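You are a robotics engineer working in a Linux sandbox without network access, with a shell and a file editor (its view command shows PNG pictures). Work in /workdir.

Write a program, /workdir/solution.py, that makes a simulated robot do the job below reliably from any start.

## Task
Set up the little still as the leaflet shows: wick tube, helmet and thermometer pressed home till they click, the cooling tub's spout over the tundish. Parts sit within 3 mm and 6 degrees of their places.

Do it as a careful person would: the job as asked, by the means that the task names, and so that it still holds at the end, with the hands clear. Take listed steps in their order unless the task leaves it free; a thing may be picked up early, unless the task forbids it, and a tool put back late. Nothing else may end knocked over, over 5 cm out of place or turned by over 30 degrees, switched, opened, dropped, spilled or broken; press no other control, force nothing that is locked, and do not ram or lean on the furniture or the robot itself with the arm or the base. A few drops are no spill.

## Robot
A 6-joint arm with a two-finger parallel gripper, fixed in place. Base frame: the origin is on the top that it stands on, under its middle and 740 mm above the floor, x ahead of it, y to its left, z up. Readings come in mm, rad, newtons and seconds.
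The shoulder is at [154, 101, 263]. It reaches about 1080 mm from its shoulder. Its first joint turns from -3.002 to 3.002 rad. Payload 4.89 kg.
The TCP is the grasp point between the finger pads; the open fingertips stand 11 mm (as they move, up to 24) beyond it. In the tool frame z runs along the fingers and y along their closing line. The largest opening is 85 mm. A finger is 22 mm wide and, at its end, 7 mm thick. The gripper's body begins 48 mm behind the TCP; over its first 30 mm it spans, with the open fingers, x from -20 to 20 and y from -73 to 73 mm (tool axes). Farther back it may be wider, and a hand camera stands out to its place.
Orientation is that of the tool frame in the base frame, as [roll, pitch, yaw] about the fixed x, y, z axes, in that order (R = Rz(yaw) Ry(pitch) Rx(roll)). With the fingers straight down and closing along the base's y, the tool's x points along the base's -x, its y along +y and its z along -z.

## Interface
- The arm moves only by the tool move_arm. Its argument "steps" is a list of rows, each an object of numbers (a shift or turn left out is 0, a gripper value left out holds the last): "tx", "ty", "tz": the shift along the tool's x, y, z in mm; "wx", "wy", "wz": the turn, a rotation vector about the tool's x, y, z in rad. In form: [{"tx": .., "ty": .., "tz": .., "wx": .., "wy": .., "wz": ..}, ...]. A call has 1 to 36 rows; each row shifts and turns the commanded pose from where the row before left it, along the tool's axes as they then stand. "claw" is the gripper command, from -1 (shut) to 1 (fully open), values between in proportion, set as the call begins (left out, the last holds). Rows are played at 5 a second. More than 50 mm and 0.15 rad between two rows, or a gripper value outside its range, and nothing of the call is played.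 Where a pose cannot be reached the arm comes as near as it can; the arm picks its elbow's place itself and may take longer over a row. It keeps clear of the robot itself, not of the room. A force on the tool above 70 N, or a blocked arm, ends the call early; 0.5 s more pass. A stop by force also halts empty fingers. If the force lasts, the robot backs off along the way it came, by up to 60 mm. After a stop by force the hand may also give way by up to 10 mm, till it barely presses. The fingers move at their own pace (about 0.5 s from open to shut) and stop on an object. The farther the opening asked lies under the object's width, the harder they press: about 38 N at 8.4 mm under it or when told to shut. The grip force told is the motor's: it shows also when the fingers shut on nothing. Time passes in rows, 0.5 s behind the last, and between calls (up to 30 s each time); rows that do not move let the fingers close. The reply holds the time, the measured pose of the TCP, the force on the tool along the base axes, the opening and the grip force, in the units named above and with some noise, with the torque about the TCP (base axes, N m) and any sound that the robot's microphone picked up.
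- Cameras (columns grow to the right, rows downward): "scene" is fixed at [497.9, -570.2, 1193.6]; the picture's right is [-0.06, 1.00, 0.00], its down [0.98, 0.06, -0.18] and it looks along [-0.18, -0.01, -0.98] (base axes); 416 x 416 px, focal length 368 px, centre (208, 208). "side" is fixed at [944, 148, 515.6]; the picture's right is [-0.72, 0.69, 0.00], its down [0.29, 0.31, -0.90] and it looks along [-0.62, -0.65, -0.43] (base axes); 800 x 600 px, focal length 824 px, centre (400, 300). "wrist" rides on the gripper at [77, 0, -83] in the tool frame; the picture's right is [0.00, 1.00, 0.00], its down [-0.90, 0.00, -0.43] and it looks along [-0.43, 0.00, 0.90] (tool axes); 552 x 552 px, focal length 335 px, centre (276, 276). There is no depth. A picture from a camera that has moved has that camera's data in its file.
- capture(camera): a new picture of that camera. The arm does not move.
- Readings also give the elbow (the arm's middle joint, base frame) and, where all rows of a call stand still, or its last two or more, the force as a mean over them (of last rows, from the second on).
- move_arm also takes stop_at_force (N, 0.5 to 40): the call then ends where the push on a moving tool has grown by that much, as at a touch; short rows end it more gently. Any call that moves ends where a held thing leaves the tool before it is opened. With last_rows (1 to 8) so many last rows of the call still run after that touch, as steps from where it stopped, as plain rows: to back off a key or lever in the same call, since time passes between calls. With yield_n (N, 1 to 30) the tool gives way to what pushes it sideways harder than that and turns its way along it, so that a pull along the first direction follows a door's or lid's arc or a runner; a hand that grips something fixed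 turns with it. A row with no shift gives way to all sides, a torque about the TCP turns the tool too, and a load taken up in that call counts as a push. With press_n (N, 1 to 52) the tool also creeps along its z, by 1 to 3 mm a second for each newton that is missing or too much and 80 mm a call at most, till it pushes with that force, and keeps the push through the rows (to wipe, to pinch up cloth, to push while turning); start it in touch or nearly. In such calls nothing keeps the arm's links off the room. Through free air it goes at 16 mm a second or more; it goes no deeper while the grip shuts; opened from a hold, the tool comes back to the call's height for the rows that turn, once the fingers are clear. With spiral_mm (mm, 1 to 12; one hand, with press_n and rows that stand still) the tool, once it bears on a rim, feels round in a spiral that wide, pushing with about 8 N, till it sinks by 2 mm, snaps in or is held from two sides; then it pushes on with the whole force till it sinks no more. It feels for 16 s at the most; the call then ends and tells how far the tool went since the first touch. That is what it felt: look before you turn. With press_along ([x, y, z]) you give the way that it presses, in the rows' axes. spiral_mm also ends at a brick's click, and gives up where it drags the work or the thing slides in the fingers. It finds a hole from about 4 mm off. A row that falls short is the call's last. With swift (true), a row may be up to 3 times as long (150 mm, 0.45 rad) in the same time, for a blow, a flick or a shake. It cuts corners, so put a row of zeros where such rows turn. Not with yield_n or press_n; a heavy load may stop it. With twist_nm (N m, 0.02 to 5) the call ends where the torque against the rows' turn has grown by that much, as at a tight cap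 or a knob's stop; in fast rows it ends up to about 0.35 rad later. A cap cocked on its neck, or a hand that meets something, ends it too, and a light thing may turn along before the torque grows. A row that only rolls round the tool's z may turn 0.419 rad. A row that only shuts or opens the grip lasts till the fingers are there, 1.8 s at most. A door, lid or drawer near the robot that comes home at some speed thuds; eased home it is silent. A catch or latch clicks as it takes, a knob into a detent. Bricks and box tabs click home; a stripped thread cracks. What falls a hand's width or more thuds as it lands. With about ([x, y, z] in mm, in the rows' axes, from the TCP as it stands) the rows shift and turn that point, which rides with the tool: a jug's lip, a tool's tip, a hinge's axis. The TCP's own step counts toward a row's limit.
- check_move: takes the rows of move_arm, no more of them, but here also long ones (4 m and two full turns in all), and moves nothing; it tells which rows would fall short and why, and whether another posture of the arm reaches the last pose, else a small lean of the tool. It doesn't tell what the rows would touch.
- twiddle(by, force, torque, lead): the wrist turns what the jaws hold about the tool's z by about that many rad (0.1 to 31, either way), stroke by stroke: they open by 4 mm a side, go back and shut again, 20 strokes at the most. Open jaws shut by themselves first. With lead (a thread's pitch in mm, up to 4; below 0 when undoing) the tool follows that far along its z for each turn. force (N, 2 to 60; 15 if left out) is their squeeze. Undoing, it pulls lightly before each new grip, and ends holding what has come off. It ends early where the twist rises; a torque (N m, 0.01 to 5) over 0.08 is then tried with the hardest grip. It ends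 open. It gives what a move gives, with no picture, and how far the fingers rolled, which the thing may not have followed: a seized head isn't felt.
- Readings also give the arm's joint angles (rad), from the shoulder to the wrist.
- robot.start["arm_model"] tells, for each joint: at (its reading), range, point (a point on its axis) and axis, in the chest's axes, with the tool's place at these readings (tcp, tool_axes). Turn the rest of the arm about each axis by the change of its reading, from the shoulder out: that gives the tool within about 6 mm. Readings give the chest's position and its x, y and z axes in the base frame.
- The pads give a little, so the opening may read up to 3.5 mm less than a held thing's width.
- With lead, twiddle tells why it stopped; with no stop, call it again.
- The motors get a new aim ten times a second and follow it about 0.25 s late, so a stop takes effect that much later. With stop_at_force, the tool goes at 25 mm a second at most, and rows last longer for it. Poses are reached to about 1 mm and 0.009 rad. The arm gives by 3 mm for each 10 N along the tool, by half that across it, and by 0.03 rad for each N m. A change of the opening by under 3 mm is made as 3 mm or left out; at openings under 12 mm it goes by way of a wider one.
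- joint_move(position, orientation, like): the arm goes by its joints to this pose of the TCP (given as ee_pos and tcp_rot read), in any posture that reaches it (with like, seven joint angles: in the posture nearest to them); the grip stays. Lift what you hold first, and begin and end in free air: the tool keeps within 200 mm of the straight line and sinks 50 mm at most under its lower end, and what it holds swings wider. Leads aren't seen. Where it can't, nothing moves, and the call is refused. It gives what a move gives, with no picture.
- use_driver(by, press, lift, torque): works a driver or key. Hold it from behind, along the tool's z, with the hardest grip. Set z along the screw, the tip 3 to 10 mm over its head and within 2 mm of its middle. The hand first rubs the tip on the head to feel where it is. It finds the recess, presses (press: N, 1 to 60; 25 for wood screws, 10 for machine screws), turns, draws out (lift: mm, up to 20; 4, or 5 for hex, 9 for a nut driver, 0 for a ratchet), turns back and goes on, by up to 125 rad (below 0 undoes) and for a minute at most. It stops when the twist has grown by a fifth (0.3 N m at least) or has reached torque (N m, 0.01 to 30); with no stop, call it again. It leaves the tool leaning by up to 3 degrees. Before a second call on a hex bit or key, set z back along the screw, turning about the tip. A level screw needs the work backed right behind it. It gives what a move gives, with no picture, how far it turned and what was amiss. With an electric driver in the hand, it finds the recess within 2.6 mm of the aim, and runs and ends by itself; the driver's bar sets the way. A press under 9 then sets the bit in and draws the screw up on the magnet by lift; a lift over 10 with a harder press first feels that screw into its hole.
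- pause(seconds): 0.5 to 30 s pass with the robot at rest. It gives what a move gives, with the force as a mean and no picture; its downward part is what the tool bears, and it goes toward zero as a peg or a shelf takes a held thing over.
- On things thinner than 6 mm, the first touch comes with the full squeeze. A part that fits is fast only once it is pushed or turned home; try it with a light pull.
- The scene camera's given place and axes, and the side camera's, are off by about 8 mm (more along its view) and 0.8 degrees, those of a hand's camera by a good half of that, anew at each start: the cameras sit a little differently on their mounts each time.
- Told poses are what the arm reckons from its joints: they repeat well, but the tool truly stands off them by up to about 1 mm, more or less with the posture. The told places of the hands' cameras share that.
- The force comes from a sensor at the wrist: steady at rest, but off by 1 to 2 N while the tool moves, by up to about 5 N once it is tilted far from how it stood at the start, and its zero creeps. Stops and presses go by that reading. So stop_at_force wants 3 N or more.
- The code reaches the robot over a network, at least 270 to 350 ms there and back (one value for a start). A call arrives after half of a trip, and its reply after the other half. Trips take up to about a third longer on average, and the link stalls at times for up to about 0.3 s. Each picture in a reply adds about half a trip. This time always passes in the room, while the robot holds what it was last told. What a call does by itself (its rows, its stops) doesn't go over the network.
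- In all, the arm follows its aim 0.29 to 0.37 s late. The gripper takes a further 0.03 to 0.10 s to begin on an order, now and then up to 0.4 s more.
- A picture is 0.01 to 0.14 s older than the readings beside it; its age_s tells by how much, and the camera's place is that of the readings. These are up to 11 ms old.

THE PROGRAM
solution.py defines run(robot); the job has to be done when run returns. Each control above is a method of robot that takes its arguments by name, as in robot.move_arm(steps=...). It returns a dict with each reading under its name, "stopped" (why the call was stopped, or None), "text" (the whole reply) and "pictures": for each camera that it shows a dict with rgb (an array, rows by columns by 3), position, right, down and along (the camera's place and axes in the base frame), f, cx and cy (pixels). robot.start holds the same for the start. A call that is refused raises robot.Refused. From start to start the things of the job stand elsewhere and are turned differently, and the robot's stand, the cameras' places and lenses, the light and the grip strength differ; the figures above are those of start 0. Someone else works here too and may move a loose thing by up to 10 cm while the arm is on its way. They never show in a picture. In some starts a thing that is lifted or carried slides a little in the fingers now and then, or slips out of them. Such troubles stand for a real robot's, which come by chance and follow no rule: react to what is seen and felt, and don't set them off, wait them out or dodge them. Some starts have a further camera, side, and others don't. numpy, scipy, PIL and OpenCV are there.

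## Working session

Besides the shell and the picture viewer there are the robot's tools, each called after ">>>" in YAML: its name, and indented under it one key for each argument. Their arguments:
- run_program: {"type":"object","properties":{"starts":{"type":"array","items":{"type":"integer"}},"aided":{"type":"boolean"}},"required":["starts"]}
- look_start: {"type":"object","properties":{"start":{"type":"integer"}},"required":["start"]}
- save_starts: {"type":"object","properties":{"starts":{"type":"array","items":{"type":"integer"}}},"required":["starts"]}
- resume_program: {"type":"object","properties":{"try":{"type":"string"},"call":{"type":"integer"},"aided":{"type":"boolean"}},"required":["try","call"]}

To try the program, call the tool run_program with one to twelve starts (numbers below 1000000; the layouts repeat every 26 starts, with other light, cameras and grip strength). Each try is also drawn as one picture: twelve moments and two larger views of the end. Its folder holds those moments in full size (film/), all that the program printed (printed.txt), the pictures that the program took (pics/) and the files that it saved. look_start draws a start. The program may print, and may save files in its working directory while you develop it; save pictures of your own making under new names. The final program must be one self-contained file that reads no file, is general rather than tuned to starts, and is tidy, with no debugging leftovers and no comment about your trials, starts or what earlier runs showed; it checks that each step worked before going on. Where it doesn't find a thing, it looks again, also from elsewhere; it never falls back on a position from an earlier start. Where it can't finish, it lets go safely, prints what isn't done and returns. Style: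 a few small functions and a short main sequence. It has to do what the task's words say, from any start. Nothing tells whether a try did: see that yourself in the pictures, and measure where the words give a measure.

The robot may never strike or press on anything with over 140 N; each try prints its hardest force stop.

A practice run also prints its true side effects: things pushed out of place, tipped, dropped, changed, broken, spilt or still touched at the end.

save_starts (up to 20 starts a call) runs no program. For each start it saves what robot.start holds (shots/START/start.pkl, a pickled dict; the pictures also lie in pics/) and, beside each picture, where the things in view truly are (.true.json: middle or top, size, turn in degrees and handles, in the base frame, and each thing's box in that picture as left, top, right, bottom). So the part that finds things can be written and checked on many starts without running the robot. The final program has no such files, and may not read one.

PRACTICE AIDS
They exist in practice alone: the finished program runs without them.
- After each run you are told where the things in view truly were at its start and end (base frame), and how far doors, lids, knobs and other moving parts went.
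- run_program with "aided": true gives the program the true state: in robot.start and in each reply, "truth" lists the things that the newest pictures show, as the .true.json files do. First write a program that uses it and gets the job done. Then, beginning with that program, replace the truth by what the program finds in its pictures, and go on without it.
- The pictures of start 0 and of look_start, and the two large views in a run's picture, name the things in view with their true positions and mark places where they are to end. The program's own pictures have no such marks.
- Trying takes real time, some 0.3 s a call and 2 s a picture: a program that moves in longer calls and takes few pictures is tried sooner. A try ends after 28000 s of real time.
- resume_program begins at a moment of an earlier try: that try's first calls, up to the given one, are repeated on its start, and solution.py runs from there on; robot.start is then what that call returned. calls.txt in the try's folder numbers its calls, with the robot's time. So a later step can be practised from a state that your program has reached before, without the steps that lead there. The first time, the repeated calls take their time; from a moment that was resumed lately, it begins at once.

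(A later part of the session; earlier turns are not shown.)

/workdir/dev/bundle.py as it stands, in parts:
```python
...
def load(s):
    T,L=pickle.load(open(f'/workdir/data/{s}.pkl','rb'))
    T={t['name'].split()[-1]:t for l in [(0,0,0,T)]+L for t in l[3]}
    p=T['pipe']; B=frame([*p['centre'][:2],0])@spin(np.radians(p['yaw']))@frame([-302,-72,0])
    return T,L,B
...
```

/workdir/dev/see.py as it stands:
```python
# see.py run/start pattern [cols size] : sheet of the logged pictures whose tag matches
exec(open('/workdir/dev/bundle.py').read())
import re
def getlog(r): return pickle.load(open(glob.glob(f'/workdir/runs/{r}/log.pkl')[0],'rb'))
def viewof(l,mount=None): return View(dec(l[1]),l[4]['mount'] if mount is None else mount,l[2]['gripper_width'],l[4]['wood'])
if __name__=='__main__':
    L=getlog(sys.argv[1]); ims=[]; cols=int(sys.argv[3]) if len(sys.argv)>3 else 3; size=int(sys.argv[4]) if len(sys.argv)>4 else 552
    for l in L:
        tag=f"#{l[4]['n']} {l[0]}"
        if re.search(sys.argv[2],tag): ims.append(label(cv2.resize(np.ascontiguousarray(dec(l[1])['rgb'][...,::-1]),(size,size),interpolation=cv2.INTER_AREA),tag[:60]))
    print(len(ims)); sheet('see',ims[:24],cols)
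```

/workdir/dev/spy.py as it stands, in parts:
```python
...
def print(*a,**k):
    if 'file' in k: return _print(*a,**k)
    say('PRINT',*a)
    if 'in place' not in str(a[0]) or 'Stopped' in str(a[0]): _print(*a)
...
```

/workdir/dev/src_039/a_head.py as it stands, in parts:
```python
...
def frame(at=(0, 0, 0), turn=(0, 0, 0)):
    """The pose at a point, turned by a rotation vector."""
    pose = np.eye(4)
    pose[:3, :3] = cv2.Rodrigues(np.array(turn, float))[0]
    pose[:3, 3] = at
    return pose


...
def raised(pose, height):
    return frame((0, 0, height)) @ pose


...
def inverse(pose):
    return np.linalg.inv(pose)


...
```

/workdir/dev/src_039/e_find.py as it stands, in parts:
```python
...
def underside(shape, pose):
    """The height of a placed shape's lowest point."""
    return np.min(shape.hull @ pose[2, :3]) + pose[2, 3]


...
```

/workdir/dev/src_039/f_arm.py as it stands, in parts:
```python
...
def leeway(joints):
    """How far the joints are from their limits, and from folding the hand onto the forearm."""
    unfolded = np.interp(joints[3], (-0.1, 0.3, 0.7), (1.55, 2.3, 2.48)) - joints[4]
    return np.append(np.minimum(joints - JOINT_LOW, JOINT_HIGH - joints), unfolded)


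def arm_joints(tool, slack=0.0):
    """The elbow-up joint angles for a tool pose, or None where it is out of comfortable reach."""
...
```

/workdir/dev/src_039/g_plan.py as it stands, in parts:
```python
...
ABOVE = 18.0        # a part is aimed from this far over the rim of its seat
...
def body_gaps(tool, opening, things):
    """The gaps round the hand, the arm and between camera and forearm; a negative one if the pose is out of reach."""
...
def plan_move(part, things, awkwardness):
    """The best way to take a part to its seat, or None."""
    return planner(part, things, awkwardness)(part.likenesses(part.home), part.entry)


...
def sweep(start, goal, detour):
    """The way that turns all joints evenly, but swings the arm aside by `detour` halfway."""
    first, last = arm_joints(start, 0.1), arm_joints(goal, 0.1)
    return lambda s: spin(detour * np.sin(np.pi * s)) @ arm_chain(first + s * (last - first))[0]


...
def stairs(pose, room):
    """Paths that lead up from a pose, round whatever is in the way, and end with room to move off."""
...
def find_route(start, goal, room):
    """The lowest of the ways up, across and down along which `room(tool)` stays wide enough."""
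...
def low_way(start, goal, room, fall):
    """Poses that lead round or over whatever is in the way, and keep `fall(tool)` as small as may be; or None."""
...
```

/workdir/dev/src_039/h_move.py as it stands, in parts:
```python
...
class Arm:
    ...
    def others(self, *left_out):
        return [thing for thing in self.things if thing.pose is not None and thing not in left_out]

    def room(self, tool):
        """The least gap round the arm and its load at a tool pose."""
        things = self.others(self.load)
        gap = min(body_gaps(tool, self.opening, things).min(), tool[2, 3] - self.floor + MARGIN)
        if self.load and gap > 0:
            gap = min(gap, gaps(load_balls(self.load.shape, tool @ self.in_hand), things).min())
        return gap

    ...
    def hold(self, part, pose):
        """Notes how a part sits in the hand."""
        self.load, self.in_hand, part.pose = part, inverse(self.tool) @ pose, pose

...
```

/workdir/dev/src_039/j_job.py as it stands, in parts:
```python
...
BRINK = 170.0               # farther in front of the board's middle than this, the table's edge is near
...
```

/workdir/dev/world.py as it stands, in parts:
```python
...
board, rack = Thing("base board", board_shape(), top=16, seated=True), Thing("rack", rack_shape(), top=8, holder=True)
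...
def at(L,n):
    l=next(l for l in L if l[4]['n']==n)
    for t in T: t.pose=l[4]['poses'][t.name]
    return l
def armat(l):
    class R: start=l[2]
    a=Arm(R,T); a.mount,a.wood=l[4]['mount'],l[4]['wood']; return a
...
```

```bash
cd /workdir && cat src/g_plan.py src/f_arm.py; sed -n 436,460p runs/039_start181/calls.txt | cut -c1-400
```

```text
# ---------------------------------------------------------------- choosing grasps and paths

PLAY = 13.0         # the jaws open this much wider than what they take
HOVER = 65.0        # the hand looks at a part from this far behind its grasp
ABOVE = 18.0        # a part is aimed from this far over the rim of its seat
MARGIN = 14.0       # kept from everything while under way
PUSH = 45.0         # a part that lies hemmed in is pushed this far
WORST = 40.0        # a way of handling a part that costs more than this is not tried
OVER_ALL = 420.0    # at this height the tool and its load clear everything on the table


@dataclass
class Plan:
    part: Thing
    cost: float
    width: float
    lift: float
    pick: np.ndarray    # the tool's pose as it takes the part
    drop: np.ndarray    # and as it lets it go


def load_balls(shape, pose):
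    return np.c_[apply(pose, shape.cloud), np.zeros(len(shape.cloud))]


def body_gaps(tool, opening, things):
    """The gaps round the hand, the arm and between camera and forearm; a negative one if the pose is out of reach."""
    joints = arm_joints(tool, 0.05)
    if joints is None:
        return np.array([-1.0])
    links = arm_balls(joints)
    to_forearm = np.linalg.norm(links[:8, :3] - (tool @ LENS)[:3, 3], axis=1) - links[:8, 3]
    return np.r_[gaps(placed(tool, hand_balls(round(opening))), things), gaps(links, things), to_forearm.min()]


def tightness(found):
    return np.sum(7 * np.exp(-found / 3)) if found.min() > 1 else np.inf


def slant(tools):
    return 4 * np.arccos(np.clip(-tools[..., 2, 2], -1, 1)) ** 2 + 6 * np.abs(tools[..., 2, 1])


def posture_cost(tool, start):
    """How awkward a tool pose is, coming from the joint angles `start`."""
    joints = arm_joints(tool)
    if joints is None:
        return np.inf
    return slant(tool) + np.sum(3 * np.exp(-leeway(joints) / 0.1)) + 0.3 * abs(joints[5] - start[5])


def cheapest(options, bounds, extra, limit):
    """The option with the least bound + extra(option, what is left of the limit), and that sum."""
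    best = None
    for index in np.argsort(bounds):
        if bounds[index] >= limit:
            break
        cost = bounds[index] + extra(options[index], limit - bounds[index])
        if cost < limit:
            best, limit = options[index], cost
    return best, np.inf if best is None else limit


def access_cost(tool, width, things, lift, limit):
    """How tight it is to come to this pose along the fingers, to shut them, and to lift."""
    opening, worst = min(width + PLAY, WIDE), 0.0
    steps = [(backed(tool, distance), opening) for distance in (0, HOVER, 15, 35)]
    for pose, gap in steps + [(raised(tool, height), width) for height in (0, lift / 2, lift)]:
        worst = max(worst, tightness(body_gaps(pose, gap, things)))
        if worst >= limit:
            break
    return worst


def grasps(part):
    """Ways to hold a part: (the tool's pose in its frame, its width there, how loose that hold is)."""
    line = np.outer(np.linspace(-5, 5, 21), UP)
    for lean, depth, aside in itertools.product(all_round(15), (10, 7, 5, 3, 1.5), (0, -3, 3, -6, 6)):
        tips = pitch(lean) @ frame((aside, 0, depth))
        across, _, beyond = apply(inverse(tips), line).T
        covered = np.mean((np.abs(across) < 9) * np.clip(-beyond / 2.5, 0, 1))
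        if covered > 0.45:
            looseness = 8 * (1 - covered) + 0.2 * (10 - depth) + 0.4 * abs(aside)
            for grip, width, drawback in part.grips:
                if lean == 0 or part.fold < ROUND or abs(grip[2, 1]) < 0.5:
                    yield backed(grip @ tips, fingertip(width)), width, looseness + drawback


def fits_in_hand(part, grasp, width):
    """Whether only the pads touch the part."""
    for pose, opening in ((grasp, width + 5), (backed(grasp, 12), width + PLAY), (backed(grasp, 30), width + PLAY)):
        balls = placed(pose, hand_balls(round(opening)))
        if np.min(part.shape.distance(balls[:, :3]) - balls[:, 3]) < 1.2:
            return False
    return True


def lift_height(part, things):
    """How far a part has to rise to come free, or as free as it can."""
    heights = np.arange(5, 60, 3)
    room = np.array([gaps(load_balls(part.shape, raised(part.pose, height)), things).min() for height in heights])
    closing_in = (np.maximum.accumulate(room) > np.maximum(room + 2, 4)).cumsum() > 0
    return heights[np.argmax(np.where(closing_in, 0, np.minimum(room, MARGIN)))]


def over_table(tools, width):
    """Those of the tool poses that point no higher than level and keep the hand off the table."""
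    corners = hand_corners(round(width)).reshape(-1, 3)
    return tools[(np.min(tools[:, 2, :3] @ corners.T, axis=1) + tools[:, 2, 3] > 1) & (tools[:, 2, 2] < 0.3)]


def best_tool(tools, width, things, lift, awkwardness, limit):
    """Of some tool poses, the one that is easiest to get to, and its cost."""
    tools = tools[slant(tools) < min(limit, slant(tools).min() + 3)]
    bounds = [awkwardness(tool) for tool in tools]
    return cheapest(tools, bounds, lambda tool, left: access_cost(tool, width, things, lift, left), limit)


def planner(part, things, awkwardness):
    """A function that gives the best way to take a part from where it lies to one of some goals, or None."""
    starts, lift = part.likenesses(part.pose), lift_height(part, things)
    holds = [(grasp, width, looseness, over_table(starts @ grasp, width)) for grasp, width, looseness in grasps(part)]

    @cache
    def best_pick(number):
        grasp, width, _, picks = holds[number]
        if not fits_in_hand(part, grasp, width):
            return None, np.inf
        return best_tool(picks, width, things, lift, awkwardness, WORST)

    def best_plan(goals, entry):
        options, best, patience = [], None, np.inf
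        for number, (grasp, width, looseness, picks) in enumerate(holds):
            if len(picks) and len(drops := over_table(goals @ grasp, width)):
                options.append((looseness + slant(picks).min() + slant(drops).min(), number, width, looseness, drops))
        for bound, number, width, looseness, drops in sorted(options, key=lambda option: option[0]):
            limit = best.cost if best else WORST
            if bound < limit - 1.5 and patience > 0 and best_pick(number)[0] is not None:
                patience -= 1
                pick, taking = best_pick(number)
                drop, setting = best_tool(drops, width, things, entry + ABOVE, awkwardness, limit - looseness - taking)
                if drop is not None:
                    best = Plan(part, looseness + taking + setting, width, lift, pick, drop)
                    patience = min(patience, best.cost ** 2 / 2)
        return best

    return best_plan


def plan_move(part, things, awkwardness):
    """The best way to take a part to its seat, or None."""
    return planner(part, things, awkwardness)(part.likenesses(part.home), part.entry)


def room_round(spots, things):
    """How far spots lie, seen from above, from all that stands higher than they do."""
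    points = np.vstack([apply(thing.pose, thing.shape.cloud) for thing in things])
    return KDTree(points[points[:, 2] > spots[:, 2].max() + 1.5, :2]).query(spots[:, :2])[0]


def strain(spots):
    """How far spots lie outside of the arm's easy reach."""
    return np.maximum(np.abs(level_distance(spots, SHOULDER) - 550) - 100, 0)


def roomiest(spots, part, things, count=3):
    """A few spots that lie apart, in easy reach, with much room round them and not far from the part or its seat."""
    rooms, chosen = room_round(spots, things) - part.shape.reach, []
    ways = level_distance(spots, part.middle) + level_distance(spots, part.home[:3, 3])
    for k in np.argsort(ways / 10 + strain(spots) / 4 - np.minimum(rooms, 80)):
        if rooms[k] > 15 and all(np.linalg.norm(spots[k] - spot) > 100 for spot in chosen):
            chosen.append(spots[k])
    return chosen[:count]


def ways_to_lie(part):
    """(how to set a part down, how it then comes to rest): less tipped than now, or as now if that is steady."""
    shape, tilt, ways = part.shape, tilt_of(part.pose), {}
    for way in sorted(rests(shape), key=lambda way: way[2, :3] @ part.pose[2, :3]):
        if tilt_of(way) < tilt + 0.2 and sag(shape, -way[2, :3], 0.13)[1] < 0.6:
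            ways[round(tilt_of(way) / 0.2)] = way, way
    toppling = []
    for lean in (0.6, 1.0, 1.7):
        down = first = apply(spin(heading(-part.pose[2, :3])), (np.sin(lean), 0, -np.cos(lean)))
        for _ in range(25):
            down = sag(shape, down, 0.1)[0]
        if max(lean, np.arccos(-down[2])) < tilt - 0.4:
            toppling.append((grounded(shape, first), grounded(shape, down)))
    return [*ways.values(), *toppling]


def plan_regrip(part, spots, things, awkwardness):
    """A way to lay a part on a free spot from which it can be taken better, or None."""
    found, turns, best_plan = [], all_round(60), planner(part, things, awkwardness)
    for spot, turn, (way, rest) in itertools.product(roomiest(spots, part, things), turns, ways_to_lie(part)):
        place = frame(spot) @ spin(turn)
        if plan := best_plan(part.likenesses(place @ way), 0):
            onward = plan_move(replace(part, pose=place @ rest), things, awkwardness)
            later = onward.cost if onward else WORST + 20 * tilt_of(rest)
            found.append((plan.cost + 8 * (way is not rest) + later, plan))
            if min(cost for cost, _ in found) < 20 + 3 * len(found) or len(found) == 16:
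                break
    return min(found, key=lambda option: option[0], default=(0, None))[1]


def plan_clearing(part, loose, spots, things, awkwardness):
    """A way to move aside one of the loose parts that keep the hand from a part, or None."""
    def hinders(other):
        with_it, without = (access_cost(wanted.pick, wanted.width, near, wanted.lift, np.inf) for near in ([other], []))
        return with_it > without + 2

    fixed = [thing for thing in things if thing not in loose]
    wanted = planner(part, fixed, awkwardness)(part.likenesses(part.pose), 0)
    for other in filter(hinders, loose if wanted else ()):
        aside = [not hinders(replace(other, pose=frame(spot - other.foot) @ other.pose)) for spot in spots]
        rest = [thing for thing in (part, *things) if thing is not other]
        if plan := plan_regrip(other, spots[aside], rest, awkwardness):
            return plan
    return None


def pushes(part, things):
    """Ways to push a lying part: (the shut hand's first pose, its stroke, how poor the place is that it leads to)."""
    cloud, turns = load_balls(part.shape, part.pose), all_round(15)
    foot = np.r_[apply(part.pose, part.shape.centroid)[:2], cloud[:, 2].min()]
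    goals = foot + PUSH * np.c_[np.cos(turns), np.sin(turns), 0 * turns]
    drawbacks = strain(goals) / 20 + np.maximum(60 - room_round(goals + 2 * UP, things), 0)
    for (turn, drawback), aside in itertools.product(zip(turns, drawbacks), (0, -8, 8)):
        lane = frame(foot) @ spin(turn) @ frame((0, aside, 0))
        ahead, across, _ = apply(inverse(lane), cloud[:, :3]).T
        way, in_lane = lane[:3, 0], ahead[np.abs(across) < 12]
        rooms = [gaps(placed(frame(step * way + 3 * UP), cloud), things)[1:].min(initial=25)
                 for step in np.linspace(0, PUSH, 10)]
        if foot[2] < 20 and len(in_lane) and min(rooms) > min(rooms[0], 2.5) - 0.5:
            for side, lean in itertools.product(all_round(30), (0, 0.4, -0.4, 0.8, -0.8)):
                tips = lane @ frame((in_lane.min() - 14, 0, 3 + 8 * abs(lean))) @ spin(side) @ pitch(np.pi + lean)
                yield backed(tips, fingertip(0)), (PUSH + 6) * way, drawback + abs(aside) / 4


def plan_push(part, things, awkwardness):
    """The shut hand's first and last pose for pushing a part to where there is more room."""
    def crowding(push, _):
        first, stroke, _ = push
        coming = (body_gaps(backed(first, distance), 0, [*things, part]) for distance in (0, 15, 35, HOVER))
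        going = (body_gaps(frame(share * stroke + height * UP) @ first, 0, things)
                 for share, height in ((0.25, 0), (0.5, 0), (0.75, 0), (1, 0), (1, HOVER / 2), (1, HOVER)))
        return max(map(tightness, itertools.chain(coming, going)))

    options = list(pushes(part, things))
    push, _ = cheapest(options, [poor + awkwardness(first) for first, _, poor in options], crowding, 130)
    if push is None:
        raise Trouble("there is no way to take hold of it")
    return push[0], frame(push[1]) @ push[0]


def straight(start, goal):
    turn = turn_between(start, goal)
    return lambda s: frame(s * (goal[:3, 3] - start[:3, 3])) @ start @ frame(turn=s * turn)


def sweep(start, goal, detour):
    """The way that turns all joints evenly, but swings the arm aside by `detour` halfway."""
    first, last = arm_joints(start, 0.1), arm_joints(goal, 0.1)
    return lambda s: spin(detour * np.sin(np.pi * s)) @ arm_chain(first + s * (last - first))[0]


def through(poses):
    """The way through poses that are all turned alike."""
    points = np.array([pose[:3, 3] for pose in poses])
    gone = np.r_[0, np.cumsum(np.linalg.norm(np.diff(points, axis=0), axis=1))]
    return lambda s: frame([np.interp(s * gone[-1], gone, axis) for axis in points.T] - points[0]) @ poses[0]


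def strides(way, step):
    """How many steps of this length a way takes; turning counts by the sweep of the hand."""
    poses = [way(s) for s in np.linspace(0, 1, 9)]
    return int(8 * max(max(np.multiply(apart(a, b), (1, 320))) for a, b in zip(poses, poses[1:])) / step) + 1


def is_clear(way, room, need):
    shares = np.linspace(0, 1, strides(way, 18) + 1)
    return all(room(way(s)) >= need for s in np.random.default_rng(0).permutation(shares))


def stairs(pose, room):
    """Paths that lead up from a pose, round whatever is in the way, and end with room to move off."""
    moves = np.array([move for move in itertools.product((-1, 0, 1), (-1, 0, 1), (0, 1)) if any(move)])
    queue, seen, highest = [(0, 0, -np.inf, [(0, 0, 0)])], {}, []
    while queue and len(seen) < 1200 and not (highest and highest[-1][2] + pose[2, 3] > OVER_ALL):
        _, cost, need, path = heapq.heappop(queue)
        if path[-1] in seen:
            continue
        gap = seen[path[-1]] = room(frame(path[-1]) @ pose)
        if gap >= MARGIN and (not highest or path[-1][2] > highest[-1][2]):
            highest = path
        if gap >= need:
            step, need = (6, min(gap - 0.2, 4)) if gap < MARGIN else (18, MARGIN)
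            for move in step * moves:
                onward = cost + np.linalg.norm(move) * (1 + 20 * np.exp(-max(gap, 0) / 4))
                promise = 2 * (path[-1][2] + move[2]) + 200 * min(gap, 0)
                heapq.heappush(queue, (onward - promise, onward, need, path + [tuple(path[-1] + move)]))
    poses = [frame(shift) @ pose for shift in highest]
    return [poses[:k + 1] for k, shift in enumerate(highest) if seen[shift] >= MARGIN]


def find_route(start, goal, room):
    """The lowest of the ways up, across and down along which `room(tool)` stays wide enough."""
    if apart(start, goal)[1] < 0.3 and is_clear(straight(start, goal), room, np.clip(room(start) - 2, 4, MARGIN)):
        return [straight(start, goal)]
    pairs = sorted(itertools.product(stairs(start, room), stairs(goal, room)),
                   key=lambda pair: sum(path[-1][2, 3] for path in pair))
    for (detour, extra), (up, down) in itertools.product(((0, 9), (0, -1), (0.4, -1), (-0.4, -1)), pairs):
        across = sweep(up[-1], down[-1], detour)
        if is_clear(across, room, MARGIN + extra):
            return [through(up), across, through(down[::-1])]
    return None


def low_way(start, goal, room, fall):
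    """Poses that lead round or over whatever is in the way, and keep `fall(tool)` as small as may be; or None."""
    if fall(start) < fall(goal):
        return (poses := low_way(goal, start, room, fall)) and poses[::-1]
    way, rise = sweep(start, goal, 0), goal[2, 3] - start[2, 3]
    count, levels = strides(way, 15), round(rise / 10)
    heights = start[2, 3] + np.linspace(0, rise - 10 * levels, count + 1)
    stations = [raised(pose, z - pose[2, 3]) for pose, z in zip(map(way, np.linspace(0, 1, count + 1)), heights)]
    aside = apply(spin(heading((goal - start)[:3, 3])), (0, 15, 0))
    moves = np.array([move for move in itertools.product((0, 1), (-1, 0, 1), (-1, 0, 1)) if any(move)])
    queue, paths = [(0, 0, (0, 0, 0), None)], {None: []}
    while queue and len(paths) < 6000:
        _, cost, cell, before = heapq.heappop(queue)
        if cell not in paths and cell[0] <= count:
            tool = frame(cell[1] * aside + 10 * cell[2] * UP) @ stations[cell[0]]
            paths[cell], height = paths[before] + [tool], fall(tool)
            if cell == (count, 0, levels):
                return paths[cell]
            if before is None or room(tool) >= MARGIN:
                costs = cost + np.linalg.norm(moves * (15, 15, 10), axis=1) * (1 + (height / 20) ** 2)
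                left = np.linalg.norm((cell + moves - (count, 0, levels)) * (15, 15, 10), axis=1)
                guesses = costs + 3 * left + (height + 10 * moves[:, 2]) ** 3 / 1100
                for guess, onward, move in zip(guesses, costs, moves):
                    heapq.heappush(queue, (guess, onward, tuple(cell + move), cell))
    return None


def find_low_route(start, goal, room, fall):
    """Poses along which to carry a load, so low that it would not fall far; or None."""
    if apart(start, goal)[1] > 0.3 or level_distance(start[:3, 3], goal[:3, 3]) > 20:
        ups, downs = stairs(start, room), stairs(goal, room)
        if ups and downs and (across := low_way(ups[0][-1], downs[0][-1], room, fall)):
            return ups[0] + across[1:-1] + downs[0][::-1]
    route = find_route(start, goal, room)
    return route and [way(s) for way in route for s in np.linspace(0, 1, strides(way, 15) + 1)]


# ---------------------------------------------------------------- the arm's geometry

SHOULDER = np.array([60.0, 0.0, 263.0])
UPPER_ARM, FOREARM, WRIST_ASIDE, WRIST_AHEAD, HAND = 425.0, 392.0, 134.0, 100.0, 242.0
JOINT_LOW = np.array([-2.9, -0.9, 0.2, -1.05, 0.35, -2.9])
JOINT_HIGH = np.array([2.9, 1.9, 2.72, 4.6, 2.8, 2.9])
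WIDE = 85.0
LENS = frame((77.1, 0, -83.6)) @ pitch(-np.arcsin(0.43)) @ spin(np.pi / 2)


def arm_chain(joints):
    """The tool's pose at these joint angles, and the places of the joints from the elbow out."""
    swing, shoulder, elbow, wrist, side, roll = joints
    upper = frame(SHOULDER) @ spin(swing) @ pitch(shoulder)
    fore = upper @ frame((0, 7, UPPER_ARM)) @ pitch(elbow)
    first = fore @ frame((0, 0, FOREARM)) @ pitch(-wrist)
    second = first @ frame((0, WRIST_ASIDE - 7, 0))
    third = second @ frame((WRIST_AHEAD, 0, 0), (-side, 0, 0))
    tool = third @ frame(turn=(-np.pi / 2, 0, 0)) @ frame((0, 0, HAND)) @ spin(roll + np.pi)
    links = (fore @ frame((0, 130, 0)), fore, first, second, third, backed(tool, 160))
    return tool, np.array([pose[:3, 3] for pose in links])


def leeway(joints):
    """How far the joints are from their limits, and from folding the hand onto the forearm."""
    unfolded = np.interp(joints[3], (-0.1, 0.3, 0.7), (1.55, 2.3, 2.48)) - joints[4]
    return np.append(np.minimum(joints - JOINT_LOW, JOINT_HIGH - joints), unfolded)


def arm_joints(tool, slack=0.0):
    """The elbow-up joint angles for a tool pose, or None where it is out of comfortable reach."""
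    x, y, z = apply(tool, (0, 0, -HAND)) - SHOULDER
    if np.hypot(x, y) < WRIST_ASIDE + 20:
        return None
    swing = wrap(np.arctan2(y, x) - np.arcsin(WRIST_ASIDE / np.hypot(x, y)))
    axes = spin(-swing)[:3, :3] @ tool[:3, :3]
    side, lean = np.arccos(axes[1, 2]), np.arctan2(-axes[0, 2], -axes[2, 2])
    out = np.sqrt(x * x + y * y - WRIST_ASIDE ** 2) - WRIST_AHEAD * np.cos(lean)
    high = z + WRIST_AHEAD * np.sin(lean)
    bend = (out ** 2 + high ** 2 - UPPER_ARM ** 2 - FOREARM ** 2) / (2 * UPPER_ARM * FOREARM)
    if abs(bend) > 1:
        return None
    elbow = np.arccos(bend)
    shoulder = np.arctan2(out, high) - np.arctan2(FOREARM * np.sin(elbow), UPPER_ARM + FOREARM * bend)
    ahead = np.array([np.cos(lean), 0, -np.sin(lean)]) @ axes
    joints = np.array([swing, shoulder, elbow, shoulder + elbow - lean, side, np.arctan2(ahead[1], -ahead[0])])
    return joints if leeway(joints).min() > -slack else None


def fingertip(opening):
    """How far the fingertips stand beyond the tool point."""
    return np.interp(opening, (0, 15, 30, 50, 70, 85), (23.9, 24.3, 23.8, 21.0, 16.3, 11.0))


def hand_boxes(opening):
    """(low corner, high corner) of the boxes that make up the hand's +y half, in the tool frame."""
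    gap, tip = opening / 2, fingertip(opening)
    return np.array([[(-8, gap, tip - 38), (8, gap + 7.5, tip)],
                     [(-11, gap, tip - 38), (11, gap + 7.5, tip - 2.5)],
                     [(-7.5, gap, tip - 38), (7.5, gap + 15, tip - 7)],
                     [(-14, gap, tip - 48), (14, gap + 21, tip - 38)],
                     [(-20, gap - 6, -95), (20, gap + 33, tip - 48)],
                     [(-20, 0, -95), (20, 45, -48)],
                     [(-38, 0, -150), (38, 55, -78)],
                     [(20, 0, -115), (102, 22, -66)]])


@cache
def hand_corners(opening, boxes=8):
    """The corners of the hand's first boxes, on both sides."""
    picks = np.array(list(itertools.product((0, 1), repeat=3)))
    corners = hand_boxes(opening)[:boxes, picks, np.arange(3)]
    return np.vstack([corners, corners * (1, -1, 1)])


@cache
def hand_balls(opening):
    """Balls (x, y, z, radius) that cover the hand's surface, in the tool frame."""
    groups = []
    for (low, high), step, radius in zip(hand_boxes(opening), (3, 3, 4, 6, 8, 10, 10, 10), (0, 0, 0, 2, 4, 5, 6, 6)):
        axes = [np.linspace(a, b, int((b - a) / step) + 2) for a, b in zip(low, high)]
        grid = np.stack(np.meshgrid(*axes), axis=-1).reshape(-1, 3)
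        skin = grid[((grid == low) | (grid == high)).any(axis=1)]
        groups.append(np.c_[skin, np.full(len(skin), radius)])
    return np.vstack(groups + [group * (1, -1, 1, 1) for group in groups])


def arm_balls(joints):
    """Balls that cover the elbow, the forearm and the wrist, with a margin."""
    housing, elbow, *wrist = arm_chain(joints)[1]
    centres = np.vstack([housing, np.linspace(elbow, wrist[0], 7), wrist[1:], (wrist[-2] + wrist[-1]) / 2])
    return np.c_[centres, [85, 80] + [66] * 6 + [68, 64, 52, 56]]


def placed(pose, balls):
    return np.c_[apply(pose, balls[:, :3]), balls[:, 3]]


def gaps(balls, things):
    """How far the balls stay from the table, and from each of the things near them."""
    centres, radii = balls[:, :3], balls[:, 3]
    low, high = centres.min(0) - radii.max(), centres.max(0) + radii.max()
    found = [np.min(centres[:, 2] - radii)]
    for thing in things:
        middle, reach = thing.middle, thing.shape.reach + 25
        if np.linalg.norm(middle - np.clip(middle, low, high)) < reach:
            back = inverse(thing.pose)
            local = apply(back, centres)
            span = (thing.shape.middle - thing.shape.low + 25) + radii[:, None]
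            near = np.all(np.abs(local - thing.shape.middle) < span, axis=1)
            found.append(np.min(thing.shape.distance(local[near]) - radii[near], initial=25))
    return np.array(found)


436 1009.8 s move_arm
437 1010.1 s capture
438 1011.9 s move_arm
439 1043.6 s move_arm
440 1044.0 s capture
441 1053.8 s move_arm
442 1054.2 s capture
443 1057.1 s move_arm
444 1057.5 s capture
445 1060.0 s move_arm
446 1060.4 s capture
447 1069.2 s move_arm
448 1077.3 s move_arm
449 1085.5 s move_arm
450 1093.8 s move_arm
451 1096.5 s move_arm
452 1098.3 s move_arm
453 1100.1 s move_arm
454 1110.4 s move_arm
455 1112.6 s move_arm
456 1113.0 s capture
457 1125.5 s move_arm
458 1125.9 s capture
459 1139.0 s move_arm
460 1139.3 s capture
```

```bash
cd /workdir && export OMP_NUM_THREADS=1 OPENBLAS_NUM_THREADS=1; cat dev/world.py | head -60; cat > /tmp/a1.py <<'E'
import pickle
L=pickle.load(open('/workdir/runs/039_start181/log.pkl','rb'))
for l in L:
    if 436<=l[4]['n']<=447 or 495<=l[4]['n']<=505 or 558<=l[4]['n']<=569:
        r=l[2]; print(l[4]['n'],l[0],r['ee_pos'],r['tcp_rot'],r['joint angles'],r['text'].split('\n')[-1][:200] if 'reach' in r['text'] else '', [x for x in r['text'].split('\n') if 'reach' in x or 'short' in x])
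E
python /tmp/a1.py
```

```text
exec(open('/workdir/dev/see.py').read().split("if __name__")[0])
np.set_printoptions(precision=1,suppress=True,linewidth=200,legacy='1.25')
board, rack = Thing("base board", board_shape(), top=16, seated=True), Thing("rack", rack_shape(), top=8, holder=True)
leaflet, wall = Thing("leaflet", leaflet_shape()), Thing("wall", wall_shape()); leaflet.motley=leaflet.printed=True
parts=still_parts(board); stand=Thing("stand", stand_shape(), pose=np.eye(4))
T=[*parts,board,rack,leaflet,wall,stand]; P={t.name:t for t in T}
def at(L,n):
    l=next(l for l in L if l[4]['n']==n)
    for t in T: t.pose=l[4]['poses'][t.name]
    return l
def armat(l):
    class R: start=l[2]
    a=Arm(R,T); a.mount,a.wood=l[4]['mount'],l[4]['wood']; return a
def tru(l,p): return next((t for t in l[3] or [] if t['name'].split()[-1]=={'wick tube':'tube','swan neck':'pipe','base board':'board'}.get(p.name,p.name)),None)
437 worm:take<move_home [59.7, -273.8, 91.1] [-3.135, -0.265, 2.531] [-1.845, 0.04, 0.0, 2.662, 2.618, 1.824, -1.223]  []
440 worm:carry<hover<put<move_home [64.2, -272.6, 309.2] [-3.134, -0.265, 2.529] [-1.829, -0.489, 0.0, 2.283, 1.707, 1.822, -1.208]  []
442 worm:carry<hover<put<move_home [63.2, -272.3, 514.9] [-3.134, -0.265, 2.529] [-1.833, -0.469, 0.0, 1.742, 1.189, 1.822, -1.211]  []
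444 worm:carry<hover<put<move_home [63.3, -272.2, 546.4] [-3.134, -0.265, 2.529] [-1.833, -0.445, 0.0, 1.646, 1.115, 1.822, -1.211] chest axes: [[1.0, 0.0, 0.0], [0.0, 1.0, 0.0], [0.0, 0.0, 1.0]] ["out of reach, approached as far as the arm can: row 3 (row 3: the arm would meet the robot's body; short by 13.0 mm and 0.0 rad)"]
446 worm:carry<set_down<let_go [63.4, -272.1, 546.4] [-3.134, -0.265, 2.529] [-1.833, -0.445, 0.0, 1.646, 1.115, 1.822, -1.211] chest axes: [[1.0, 0.0, 0.0], [0.0, 1.0, 0.0], [0.0, 0.0, 1.0]] ["out of reach, approached as far as the arm can: row 1 (row 1: the arm would meet the robot's body; short by 12.0 mm and 0.0 rad)"]
495 worm:take<move_home [65.4, -276.8, 91.9] [3.136, 0.264, -0.576] [-1.82, 0.042, 0.0, 2.656, 2.618, 1.822, 1.906]  []
498 worm:carry<hover<put<move_home [65.5, -276.3, 313.2] [3.135, 0.263, -0.576] [-1.82, -0.483, 0.0, 2.271, 1.709, 1.822, 1.906]  []
500 worm:carry<hover<put<move_home [65.1, -276.9, 517.1] [3.137, 0.264, -0.576] [-1.822, -0.461, 0.0, 1.733, 1.192, 1.822, 1.904]  []
502 worm:carry<hover<put<move_home [65.0, -276.5, 549.3] [3.137, 0.264, -0.576] [-1.822, -0.436, 0.0, 1.634, 1.119, 1.822, 1.904] chest axes: [[1.0, 0.0, 0.0], [0.0, 1.0, 0.0], [0.0, 0.0, 1.0]] ["out of reach, approached as far as the arm can: row 3 (row 3: the arm would meet the robot's body; short by 12.0 mm and 0.0 rad)"]
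504 worm:carry<set_down<let_go [65.1, -276.5, 549.3] [3.137, 0.264, -0.574] [-1.822, -0.436, 0.0, 1.634, 1.119, 1.822, 1.904] chest axes: [[1.0, 0.0, 0.0], [0.0, 1.0, 0.0], [0.0, 0.0, 1.0]] ["out of reach, approached as far as the arm can: row 1 (row 1: the arm would meet the robot's body; short by 10.0 mm and 0.0 rad)"]
560 worm:carry<hover<put<move_home [100.7, -368.6, 107.6] [-3.073, -0.325, 1.424] [-1.772, 0.222, 0.0, 2.26, 2.161, 1.656, -0.051]  []
562 worm:carry<hover<put<move_home [138.2, -448.3, 108.6] [3.123, -0.267, 0.845] [-1.78, 0.311, 0.0, 2.145, 2.231, 1.422, 0.503]  []
564 worm:carry<hover<put<move_home [200.0, -483.3, 109.7] [3.078, -0.408, 0.285] [-1.756, 0.358, 0.0, 2.152, 2.375, 1.18, 1.087]  []
566 worm:carry<hover<put<move_home [238.5, -467.1, 229.3] [3.119, -0.49, 0.08] [-1.721, 0.098, 0.0, 2.11, 2.112, 1.089, 1.321]  []
568 worm:carry<hover<put<move_home [278.9, -419.8, 269.2] [3.136, -0.525, -0.002] [-1.66, -0.063, 0.0, 2.18, 2.073, 1.047, 1.473]  []
569 worm:aim<hover<put<move_home [278.9, -419.8, 269.2] [3.136, -0.525, -0.002] [-1.66, -0.063, 0.0, 2.18, 2.073, 1.047, 1.473]  []
```

```bash
cd /workdir && export OMP_NUM_THREADS=1 OPENBLAS_NUM_THREADS=1; grep -n "def stand_shape" -A12 src/c_parts.py; cat > /tmp/a2.py <<'E'
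exec(open('/workdir/dev/world.py').read())
L=getlog('039_start181')
l=at(L,437); arm=armat(l); worm=P['worm']
for t in T: t.seated=t.name in l[4]['seated']
arm.opening=20.0
plan=plan_move(worm,arm.others(worm),arm.awkwardness)
arm.hold(worm,worm.pose)
start=raised(arm.tool,14)
goal=raised(plan.drop,worm.entry+ABOVE)
print(start[:3,3],goal[:3,3],arm_joints(start),arm_joints(goal))
for z in range(0,500,30):
    t=raised(start,z); print(z,arm.room(t),body_gaps(t,20,arm.others(worm)))
ups=stairs(start,arm.room); print([u[-1][:3,3] for u in ups][:5])
downs=stairs(goal,arm.room); print([u[-1][:3,3] for u in downs][:5])
def fall(tool):
    pose = tool @ arm.in_hand
    return underside(arm.load.shape, pose) + max(-BRINK - (inverse(board.pose) @ pose)[1, 3], 0)
import time; t0=time.time()
r=low_way(ups[0][-1],downs[0][-1],arm.room,fall); print(r and [p[:3,3] for p in r],time.time()-t0)
r=find_route(start,goal,arm.room); print([(w(0)[:3,3],w(1)[:3,3]) for w in r])
w=sweep(ups[0][-1],downs[0][-1],0)
for s in np.linspace(0,1,15): print(w(s)[:3,3],arm_joints(w(s),1), leeway(arm_joints(w(s),1)).round(2).tolist(), arm.room(w(s)))
E
python /tmp/a2.py
```

```text
40:def stand_shape():
41-    """The robot's own plate, foot and mast."""
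42-    return Shape(slab(280, 359, 38, DARK, frame((13, -39, 66)), step=5),
43-                 lathe([(135, 0), (135, 66)], DARK, step=5),
44-                 lathe([(85, 100), (85, 340), (0, 340)], DARK, (60, 0, 0), step=5),
45-                 lathe([(27, 100), (27, 800), (0, 800)], DARK, (-85, -180, 0), step=5))
46-
47-
48-def wall_shape():
49-    return Shape(slab(2000, 20, 700, PALE, step=12))
50-
51-
52-def burner_shape():
[  59.7 -273.8  105.1] [ 292.6 -418.8  270.5] [-1.8 -0.   2.6  2.5  1.8 -1.2] [-1.2  0.1  2.   2.   1.8 -1.5]
0 9.273109436035156 [ 79.6  25.   25.   25.   25.  207.5  25.   25.   25.   25.    9.3  89.1]
30 9.273109436035156 [109.6  25.   25.   25.   25.  237.5  25.    9.3  89.1]
60 9.273109436035156 [139.6  25.   25.   25.   25.  267.5  25.    9.3  89.1]
90 9.273109436035156 [169.6  25.   25.  297.5  25.    9.3  89.1]
120 9.273109436035156 [199.6  25.   25.  327.5  25.    9.3  89.1]
150 9.273109436035156 [229.6  25.   25.  357.5  25.    9.3  89.1]
180 9.273109436035156 [259.6  25.   25.  387.5  25.    9.3  89.1]
210 9.273109436035156 [289.6  25.   25.  417.5  25.    9.3  89.1]
240 9.273109436035156 [319.6  25.   25.  447.5  25.    9.3  89.1]
270 9.273109436035156 [349.6  25.   25.  477.5  25.    9.3  89.1]
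300 9.273109436035156 [379.6  25.   25.  507.5  25.    9.3  89.1]
330 9.273109436035156 [409.6  25.   25.  537.5  25.    9.3  89.1]
360 9.273109436035156 [439.6  25.   25.  551.8  25.    9.3  89.1]
390 9.273109436035156 [469.6  25.   25.  555.   25.    9.3  89.1]
420 9.273109436035156 [499.6  25.   25.  558.8  25.    9.3  89.1]
450 9.273109436035156 [529.6  25.   25.  563.4  25.    9.3  89.1]
480 13.759658813476562 [559.6  25.   25.  568.4  25.   13.8  89.1]
[array([  65.7, -273.8,  573.1])]
[array([ 292.6, -418.8,  270.5]), array([ 292.6, -418.8,  288.5]), array([ 292.6, -418.8,  306.5]), array([ 292.6, -418.8,  324.5]), array([ 292.6, -418.8,  342.5])]
None 19.42054843902588
[(array([  59.7, -273.8,  105.1]), array([  65.7, -273.8,  573.1])), (array([  65.7, -273.8,  573.1]), array([ 292.6, -418.8,  270.5])), (array([ 292.6, -418.8,  270.5]), array([ 292.6, -418.8,  270.5]))]
[  65.7 -273.8  573.1] [-1.8 -0.4  1.6  1.1  1.8 -1.2] [1.08, 0.48, 1.16, 2.1, 0.98, 1.7, 0.66] 14.045524597167969
[  72.3 -297.3  555.8] [-1.8 -0.4  1.6  1.1  1.8 -1.2] [1.12, 0.52, 1.13, 2.17, 0.98, 1.68, 0.66] 17.37364959716797
[  81.2 -319.5  537.5] [-1.7 -0.3  1.6  1.2  1.8 -1.2] [1.16, 0.55, 1.1, 2.24, 0.98, 1.66, 0.66] 25.0
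[  92.3 -339.9  518.2] [-1.7 -0.3  1.6  1.3  1.8 -1.3] [1.21, 0.59, 1.07, 2.31, 0.98, 1.64, 0.66] 25.0
[ 105.3 -358.6  498. ] [-1.6 -0.3  1.7  1.3  1.8 -1.3] [1.25, 0.62, 1.05, 2.38, 0.98, 1.62, 0.66] 25.0
[ 120.  -375.2  477.1] [-1.6 -0.2  1.7  1.4  1.8 -1.3] [1.29, 0.66, 1.02, 2.45, 0.98, 1.6, 0.66] 25.0
[ 136.3 -389.7  455.5] [-1.6 -0.2  1.7  1.5  1.8 -1.3] [1.34, 0.69, 0.99, 2.52, 0.97, 1.58, 0.65] 25.0
[ 153.8 -401.9  433.3] [-1.5 -0.2  1.8  1.5  1.8 -1.3] [1.38, 0.73, 0.96, 2.59, 0.97, 1.56, 0.65] 25.0
[ 172.4 -411.7  410.6] [-1.5 -0.1  1.8  1.6  1.8 -1.4] [1.42, 0.76, 0.93, 2.66, 0.97, 1.55, 0.65] 25.0
[ 191.8 -419.1  387.6] [-1.4 -0.1  1.8  1.7  1.8 -1.4] [1.47, 0.8, 0.9, 2.72, 0.97, 1.53, 0.65] 25.0
[ 211.8 -424.   364.3] [-1.4 -0.1  1.9  1.7  1.8 -1.4] [1.51, 0.83, 0.87, 2.79, 0.97, 1.51, 0.65] 25.0
[ 232.1 -426.4  340.8] [-1.3 -0.   1.9  1.8  1.8 -1.4] [1.56, 0.87, 0.84, 2.79, 0.97, 1.49, 0.65] 25.0
[ 252.5 -426.3  317.3] [-1.3  0.   1.9  1.9  1.8 -1.4] [1.6, 0.9, 0.81, 2.72, 0.97, 1.47, 0.65] 25.0
[ 272.7 -423.8  293.9] [-1.3  0.   1.9  2.   1.8 -1.4] [1.64, 0.94, 0.78, 2.65, 0.97, 1.45, 0.65] 25.0
[ 292.6 -418.8  270.5] [-1.2  0.1  2.   2.   1.8 -1.5] [1.69, 0.97, 0.75, 2.58, 0.97, 1.43, 0.65] 25.0
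```

```bash
cd /workdir && export OMP_NUM_THREADS=1 OPENBLAS_NUM_THREADS=1; cat > /tmp/a2.py <<'E'
exec(open('/workdir/dev/world.py').read())
L=getlog('039_start181')
l=at(L,437); arm=armat(l); worm=P['worm']
for t in T: t.seated=t.name in l[4]['seated']
arm.opening=20.0
arm.hold(worm,worm.pose)
start=raised(arm.tool,14)
for y in range(-24,25,6): print([round(float(arm.room(frame((x,y,30))@start)),1) for x in range(-24,25,6)])
n=[0]
def room(t):
    g=arm.room(t); n[0]+=1
    if n[0]<60 or n[0]%20==0: print(n[0],(t-start)[:3,3],round(float(g),1))
    return g
ups=stairs(start,room)
E
python /tmp/a2.py; cat src/b_model.py | sed -n 1,140p
```

```text
[-6.9, -3.2, 0.6, 4.4, 8.3, 12.2, 16.2, 20.2, 24.3]
[-6.6, -3.1, 0.4, 4.1, 7.8, 11.5, 15.4, 19.3, 23.3]
[-5.8, -2.4, 1.0, 4.4, 8.0, 11.5, 15.1, 18.9, 22.7]
[-4.8, -1.5, 1.8, 5.2, 8.5, 12.0, 15.4, 19.0, 22.6]
[-3.8, -0.6, 2.7, 6.0, 9.3, 12.6, 16.0, 19.4, 22.9]
[-2.4, 0.6, 3.7, 6.8, 10.0, 13.3, 16.6, 20.0, 23.4]
[-0.2, 2.4, 5.3, 8.1, 11.1, 14.2, 17.4, 20.0, 20.0]
[2.6, 4.9, 7.4, 10.0, 12.6, 14.0, 14.0, 14.0, 14.0]
[5.0, 7.0, 8.0, 8.0, 8.0, 8.0, 8.0, 8.0, 8.0]
1 [0. 0. 0.] 9.3
2 [0. 0. 6.] 9.3
3 [ 0.  0. 12.] 9.3
4 [-6.  0.  6.] 6.0
5 [ 0. -6.  6.] 8.5
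6 [0. 6. 6.] 10.0
7 [6. 0. 6.] 12.6
8 [ 6.  0. 12.] 12.6
9 [ 6.  0. 18.] 12.6
10 [ 6.  0. 24.] 12.6
11 [ 6.  0. 30.] 12.6
12 [ 6.  0. 36.] 12.6
13 [ 6.  0. 42.] 12.6
14 [ 6.  0. 48.] 12.6
15 [ 6.  0. 54.] 12.6
16 [ 6.  0. 60.] 12.6
17 [ 6.  0. 66.] 12.6
18 [ 6.  0. 72.] 12.6
19 [ 6.  0. 78.] 12.6
20 [ 6.  0. 84.] 12.6
21 [ 6.  0. 90.] 12.6
22 [ 6.  0. 96.] 12.6
23 [  6.   0. 102.] 12.6
24 [  6.   0. 108.] 12.6
25 [  6.   0. 114.] 12.6
26 [  6.   0. 120.] 12.6
27 [  6.   0. 126.] 12.6
28 [  6.   0. 132.] 12.6
29 [  6.   0. 138.] 12.6
30 [  6.   0. 144.] 12.6
31 [  6.   0. 150.] 12.6
32 [  6.   0. 156.] 12.6
33 [  6.   0. 162.] 12.6
34 [  6.   0. 168.] 12.6
35 [  6.   0. 174.] 12.6
36 [  6.   0. 180.] 12.6
37 [  6.   0. 186.] 12.6
38 [  6.   0. 192.] 12.6
39 [  6.   0. 198.] 12.6
40 [  6.   0. 204.] 12.6
41 [  6.   0. 210.] 12.6
42 [  6.   0. 216.] 12.6
43 [  6.   0. 222.] 12.6
44 [  6.   0. 228.] 12.6
45 [  6.   0. 234.] 12.6
46 [  6.   0. 240.] 12.6
47 [  6.   0. 246.] 12.6
48 [  6.   0. 252.] 12.6
49 [  6.   0. 258.] 12.6
50 [  6.   0. 264.] 12.6
51 [  6.   0. 270.] 12.6
52 [  6.   0. 276.] 12.6
53 [  6.   0. 282.] 12.6
54 [  6.   0. 288.] 12.6
55 [  6.   0. 294.] 12.6
56 [  6.   0. 300.] 12.6
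57 [  6.   0. 306.] 12.6
58 [  6.   0. 312.] 12.6
59 [  6.   0. 318.] 12.6
60 [  6.   0. 324.] 12.6
80 [  6.   0. 444.] 12.6
# ---------------------------------------------------------------- surface models

WOOD, BROWN, COPPER, BRASS, PALE, GREEN, BLUE, DARK = range(8)


def resample(path, step):
    """Points along a polyline, its corners kept, and the leg that each gap belongs to."""
    path = np.array(path, float)
    counts = np.ceil(np.linalg.norm(np.diff(path, axis=0), axis=1) / step).astype(int)
    points = [np.linspace(a, b, n, endpoint=False) for a, b, n in zip(path, path[1:], counts)]
    return np.vstack(points + [path[-1:]]), np.repeat(np.arange(len(counts)), counts)


def lathe(profile, paint, at=(0, 0, 0), step=0.8):
    """A (radius, height) profile turned round z; `paint` is one colour, or one for each leg."""
    points, legs = resample(profile, step)
    angle = np.linspace(0, 2 * np.pi, max(24, int(2 * np.pi * points[:, 0].max() / step)) + 1)
    radius, height = points[:, :1], points[:, 1:]
    grid = np.dstack([radius * np.cos(angle), radius * np.sin(angle), height + 0 * angle])
    return grid + at, np.broadcast_to(paint, len(profile) - 1)[legs]


def tube(path, radius, paint, across=(0, 1, 0)):
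    """A round tube along a path that never runs in the direction `across`."""
    points, _ = resample(path, 0.8)
    along = unit(np.gradient(points, axis=0))
    u = unit(np.cross(along, across))
    angle = np.linspace(0, 2 * np.pi, 25)[:, None]
    ring = u[:, None] * np.cos(angle) + np.cross(along, u)[:, None] * np.sin(angle)
    return points[:, None] + radius * ring, np.full(len(points) - 1, paint)


def slab(length, width, height, paint, pose=np.eye(4), bevel=0.1, step=2.0):
    """A box that stands on the xy plane of `pose`."""
    half = np.array([length, width]) / 2
    outline, _ = resample(np.array([(1, 1), (-1, 1), (-1, -1), (1, -1), (1, 1)]) * half, step)
    middle = half.min() - 0.1
    rows, _ = resample([(middle, 0), (0, 0), (0, height - bevel), (bevel, height), (middle, height)], step)
    grid = np.array([np.c_[outline * (1 - inset / half), np.full(len(outline), z)] for inset, z in rows])
    return apply(pose, grid), np.full(len(rows) - 1, paint)


def facets(grid, paint):
    """The faces of a closed grid, and its edges with the normals on either side."""
    cross = np.cross(grid[:-1, 1:] - grid[1:, :-1], grid[1:, 1:] - grid[:-1, :-1])
    normal = unit(cross)
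    paint = np.broadcast_to(paint[:, None], normal.shape[:2])
    centre = (grid[:-1, 1:] + grid[1:, :-1] + grid[1:, 1:] + grid[:-1, :-1]) / 4
    faces = np.dstack([centre, normal, np.linalg.norm(cross, axis=2) / 2, paint])
    rings = np.dstack([grid[1:-1, :-1], grid[1:-1, 1:], normal[:-1], normal[1:], paint[:-1] != paint[1:]])
    ribs = np.dstack([grid[:-1, :-1], grid[1:, :-1], normal, np.roll(normal, 1, axis=1), 0 * paint])
    edges = np.vstack([rings.reshape(-1, 13), ribs.reshape(-1, 13)])
    marked = (np.sum(edges[:, 6:9] * edges[:, 9:12], axis=1) < 1 - 1e-6) | (edges[:, 12] > 0)
    return faces.reshape(-1, 8), edges[marked].astype(np.float32)


class Shape:
    """A rigid surface: tells its distance, its outline and colours as seen from a point, and what it hides."""

    def __init__(self, *pieces):
        faces, edges = (np.vstack(group) for group in zip(*(facets(*piece) for piece in pieces)))
        self.read_faces(faces)
        self.read_edges(edges)
        self.lugs = self.portion(lambda points: self.distance(apply(spin(2.6), points)) > 1.5)
        self.round = not len(self.lugs.faces)

    def read_faces(self, faces):
        points = faces[:, :3]
        self.middle, self.half = (points.max(0) + points.min(0)) / 2, np.ptp(points, axis=0) / 2
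        self.centroid = np.average(points, axis=0, weights=faces[:, 6])
        self.reach = np.linalg.norm(points - self.middle, axis=1).max()
        self.hull = points[ConvexHull(points).vertices]
        self.spacing = 2 + self.reach / 30
        spaced = np.unique((points // self.spacing) @ (1e6, 1e3, 1), return_index=True)[1]
        self.cloud, self.cloud_paints = points[spaced], faces[spaced, 7].astype(int)
        shuffled = faces[np.random.default_rng(0).permutation(len(faces))]
        paints = shuffled[:, 7].astype(int)
        self.faces = shuffled[spread(shuffled[:, 6] / np.sqrt(np.bincount(paints, shuffled[:, 6])[paints]), 400)]
        self.grain = max(1.0, self.reach / 75)
        self.low = points.min(0) - 8 * self.grain
        cells = np.rint((points - self.low) / self.grain).astype(int)
        self.solid = np.zeros(cells.max(0) + 9, bool)
        self.solid[tuple(cells.T)] = True
        self.field = ndimage.distance_transform_edt(~self.solid, self.grain).astype(np.float32)

    def read_edges(self, edges):
        self.at = (edges[:, :3] + edges[:, 3:6]) / 2
        self.run = edges[:, 3:6] - edges[:, :3]
        self.sides = np.stack([edges[:, 6:9], edges[:, 9:12]])
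        self.planes = np.sum(self.sides * self.at, axis=2)
        self.crease = (np.sum(self.sides[0] * self.sides[1], axis=1) < 0.85) | (edges[:, 12] > 0)

    def portion(self, wanted):
        """The same solid, with only the outline and the faces at the wanted points."""
        part, keep = copy.copy(self), wanted(self.at)
        part.at, part.run, part.crease = self.at[keep], self.run[keep], self.crease[keep]
        part.sides, part.planes = self.sides[:, keep], self.planes[:, keep]
        part.faces = self.faces[wanted(self.faces[:, :3])]
        return part

    def distance(self, points):
        """How far points lie from the surface. This and the next methods work in the shape's own frame."""
        cells = (points - self.low) / self.grain
        inside = np.clip(cells, 0, np.subtract(self.solid.shape, 1))
        beyond = np.linalg.norm(cells - inside, axis=1) * self.grain
        return np.hypot(ndimage.map_coordinates(self.field, inside.T, order=1), beyond)

    def hides(self, points, eye):
        """Which points lie behind the surface."""
        rays = eye - points + 1e-6
        walls = (self.middle + np.outer((-1, 1), self.half + self.grain)[:, None] - points) / rays
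        first, last = walls.min(axis=0).max(axis=1, initial=0), walls.max(axis=0).min(axis=1, initial=1)
        hidden = first < last
        if hidden.any():
            starts = (points + first[:, None] * rays - self.low)[hidden] / self.grain + 0.5
            runs = ((last - first)[:, None] * rays)[hidden] / self.grain
            shares = np.linspace(0, 1, int(np.abs(runs).max() / 0.6) + 2, dtype=np.float32)[1:, None, None]
            cells = (starts.T.astype(np.float32) + shares * runs.T.astype(np.float32)).astype(np.int32)
            hidden[hidden] = self.solid[cells[:, 0], cells[:, 1], cells[:, 2]].any(axis=0)
        return hidden

    def outline(self, eye, count):
        """Points and directions along the rims and limbs that show."""
        front = self.sides @ eye.astype(np.float32) > self.planes
        drawn = np.flatnonzero((front[0] != front[1]) | (self.crease & front[0]))
        drawn = drawn[spread(np.linalg.norm(self.run[drawn], axis=1), count)] if len(drawn) else drawn
        lifted = self.at[drawn] + 1.5 * self.grain * unit(self.sides[0, drawn] + self.sides[1, drawn])
        drawn = drawn[~self.hides(lifted, eye)]
        return self.at[drawn], unit(self.run[drawn])

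    def patches(self, eye, up, count):
        """Points and paints on the faces that show, but for glossy walls: they mirror the table."""
        faces = self.faces[:count]
        facing = np.sum(faces[:, 3:6] * unit(eye - faces[:, :3]), axis=1)
        glossy = (faces[:, 7] == PALE) | ((faces[:, 7] == BLUE) & (np.sum(faces[:, :2] * faces[:, 3:5], axis=1) > -1))
        faces = faces[(facing > 0.3) & (~glossy | (faces[:, 3:6] @ up > 0.3))]
        faces = faces[~self.hides(faces[:, :3] + 1.5 * self.grain * faces[:, 3:6], eye)]
        return faces[:, :3], faces[:, 7].astype(int)
```

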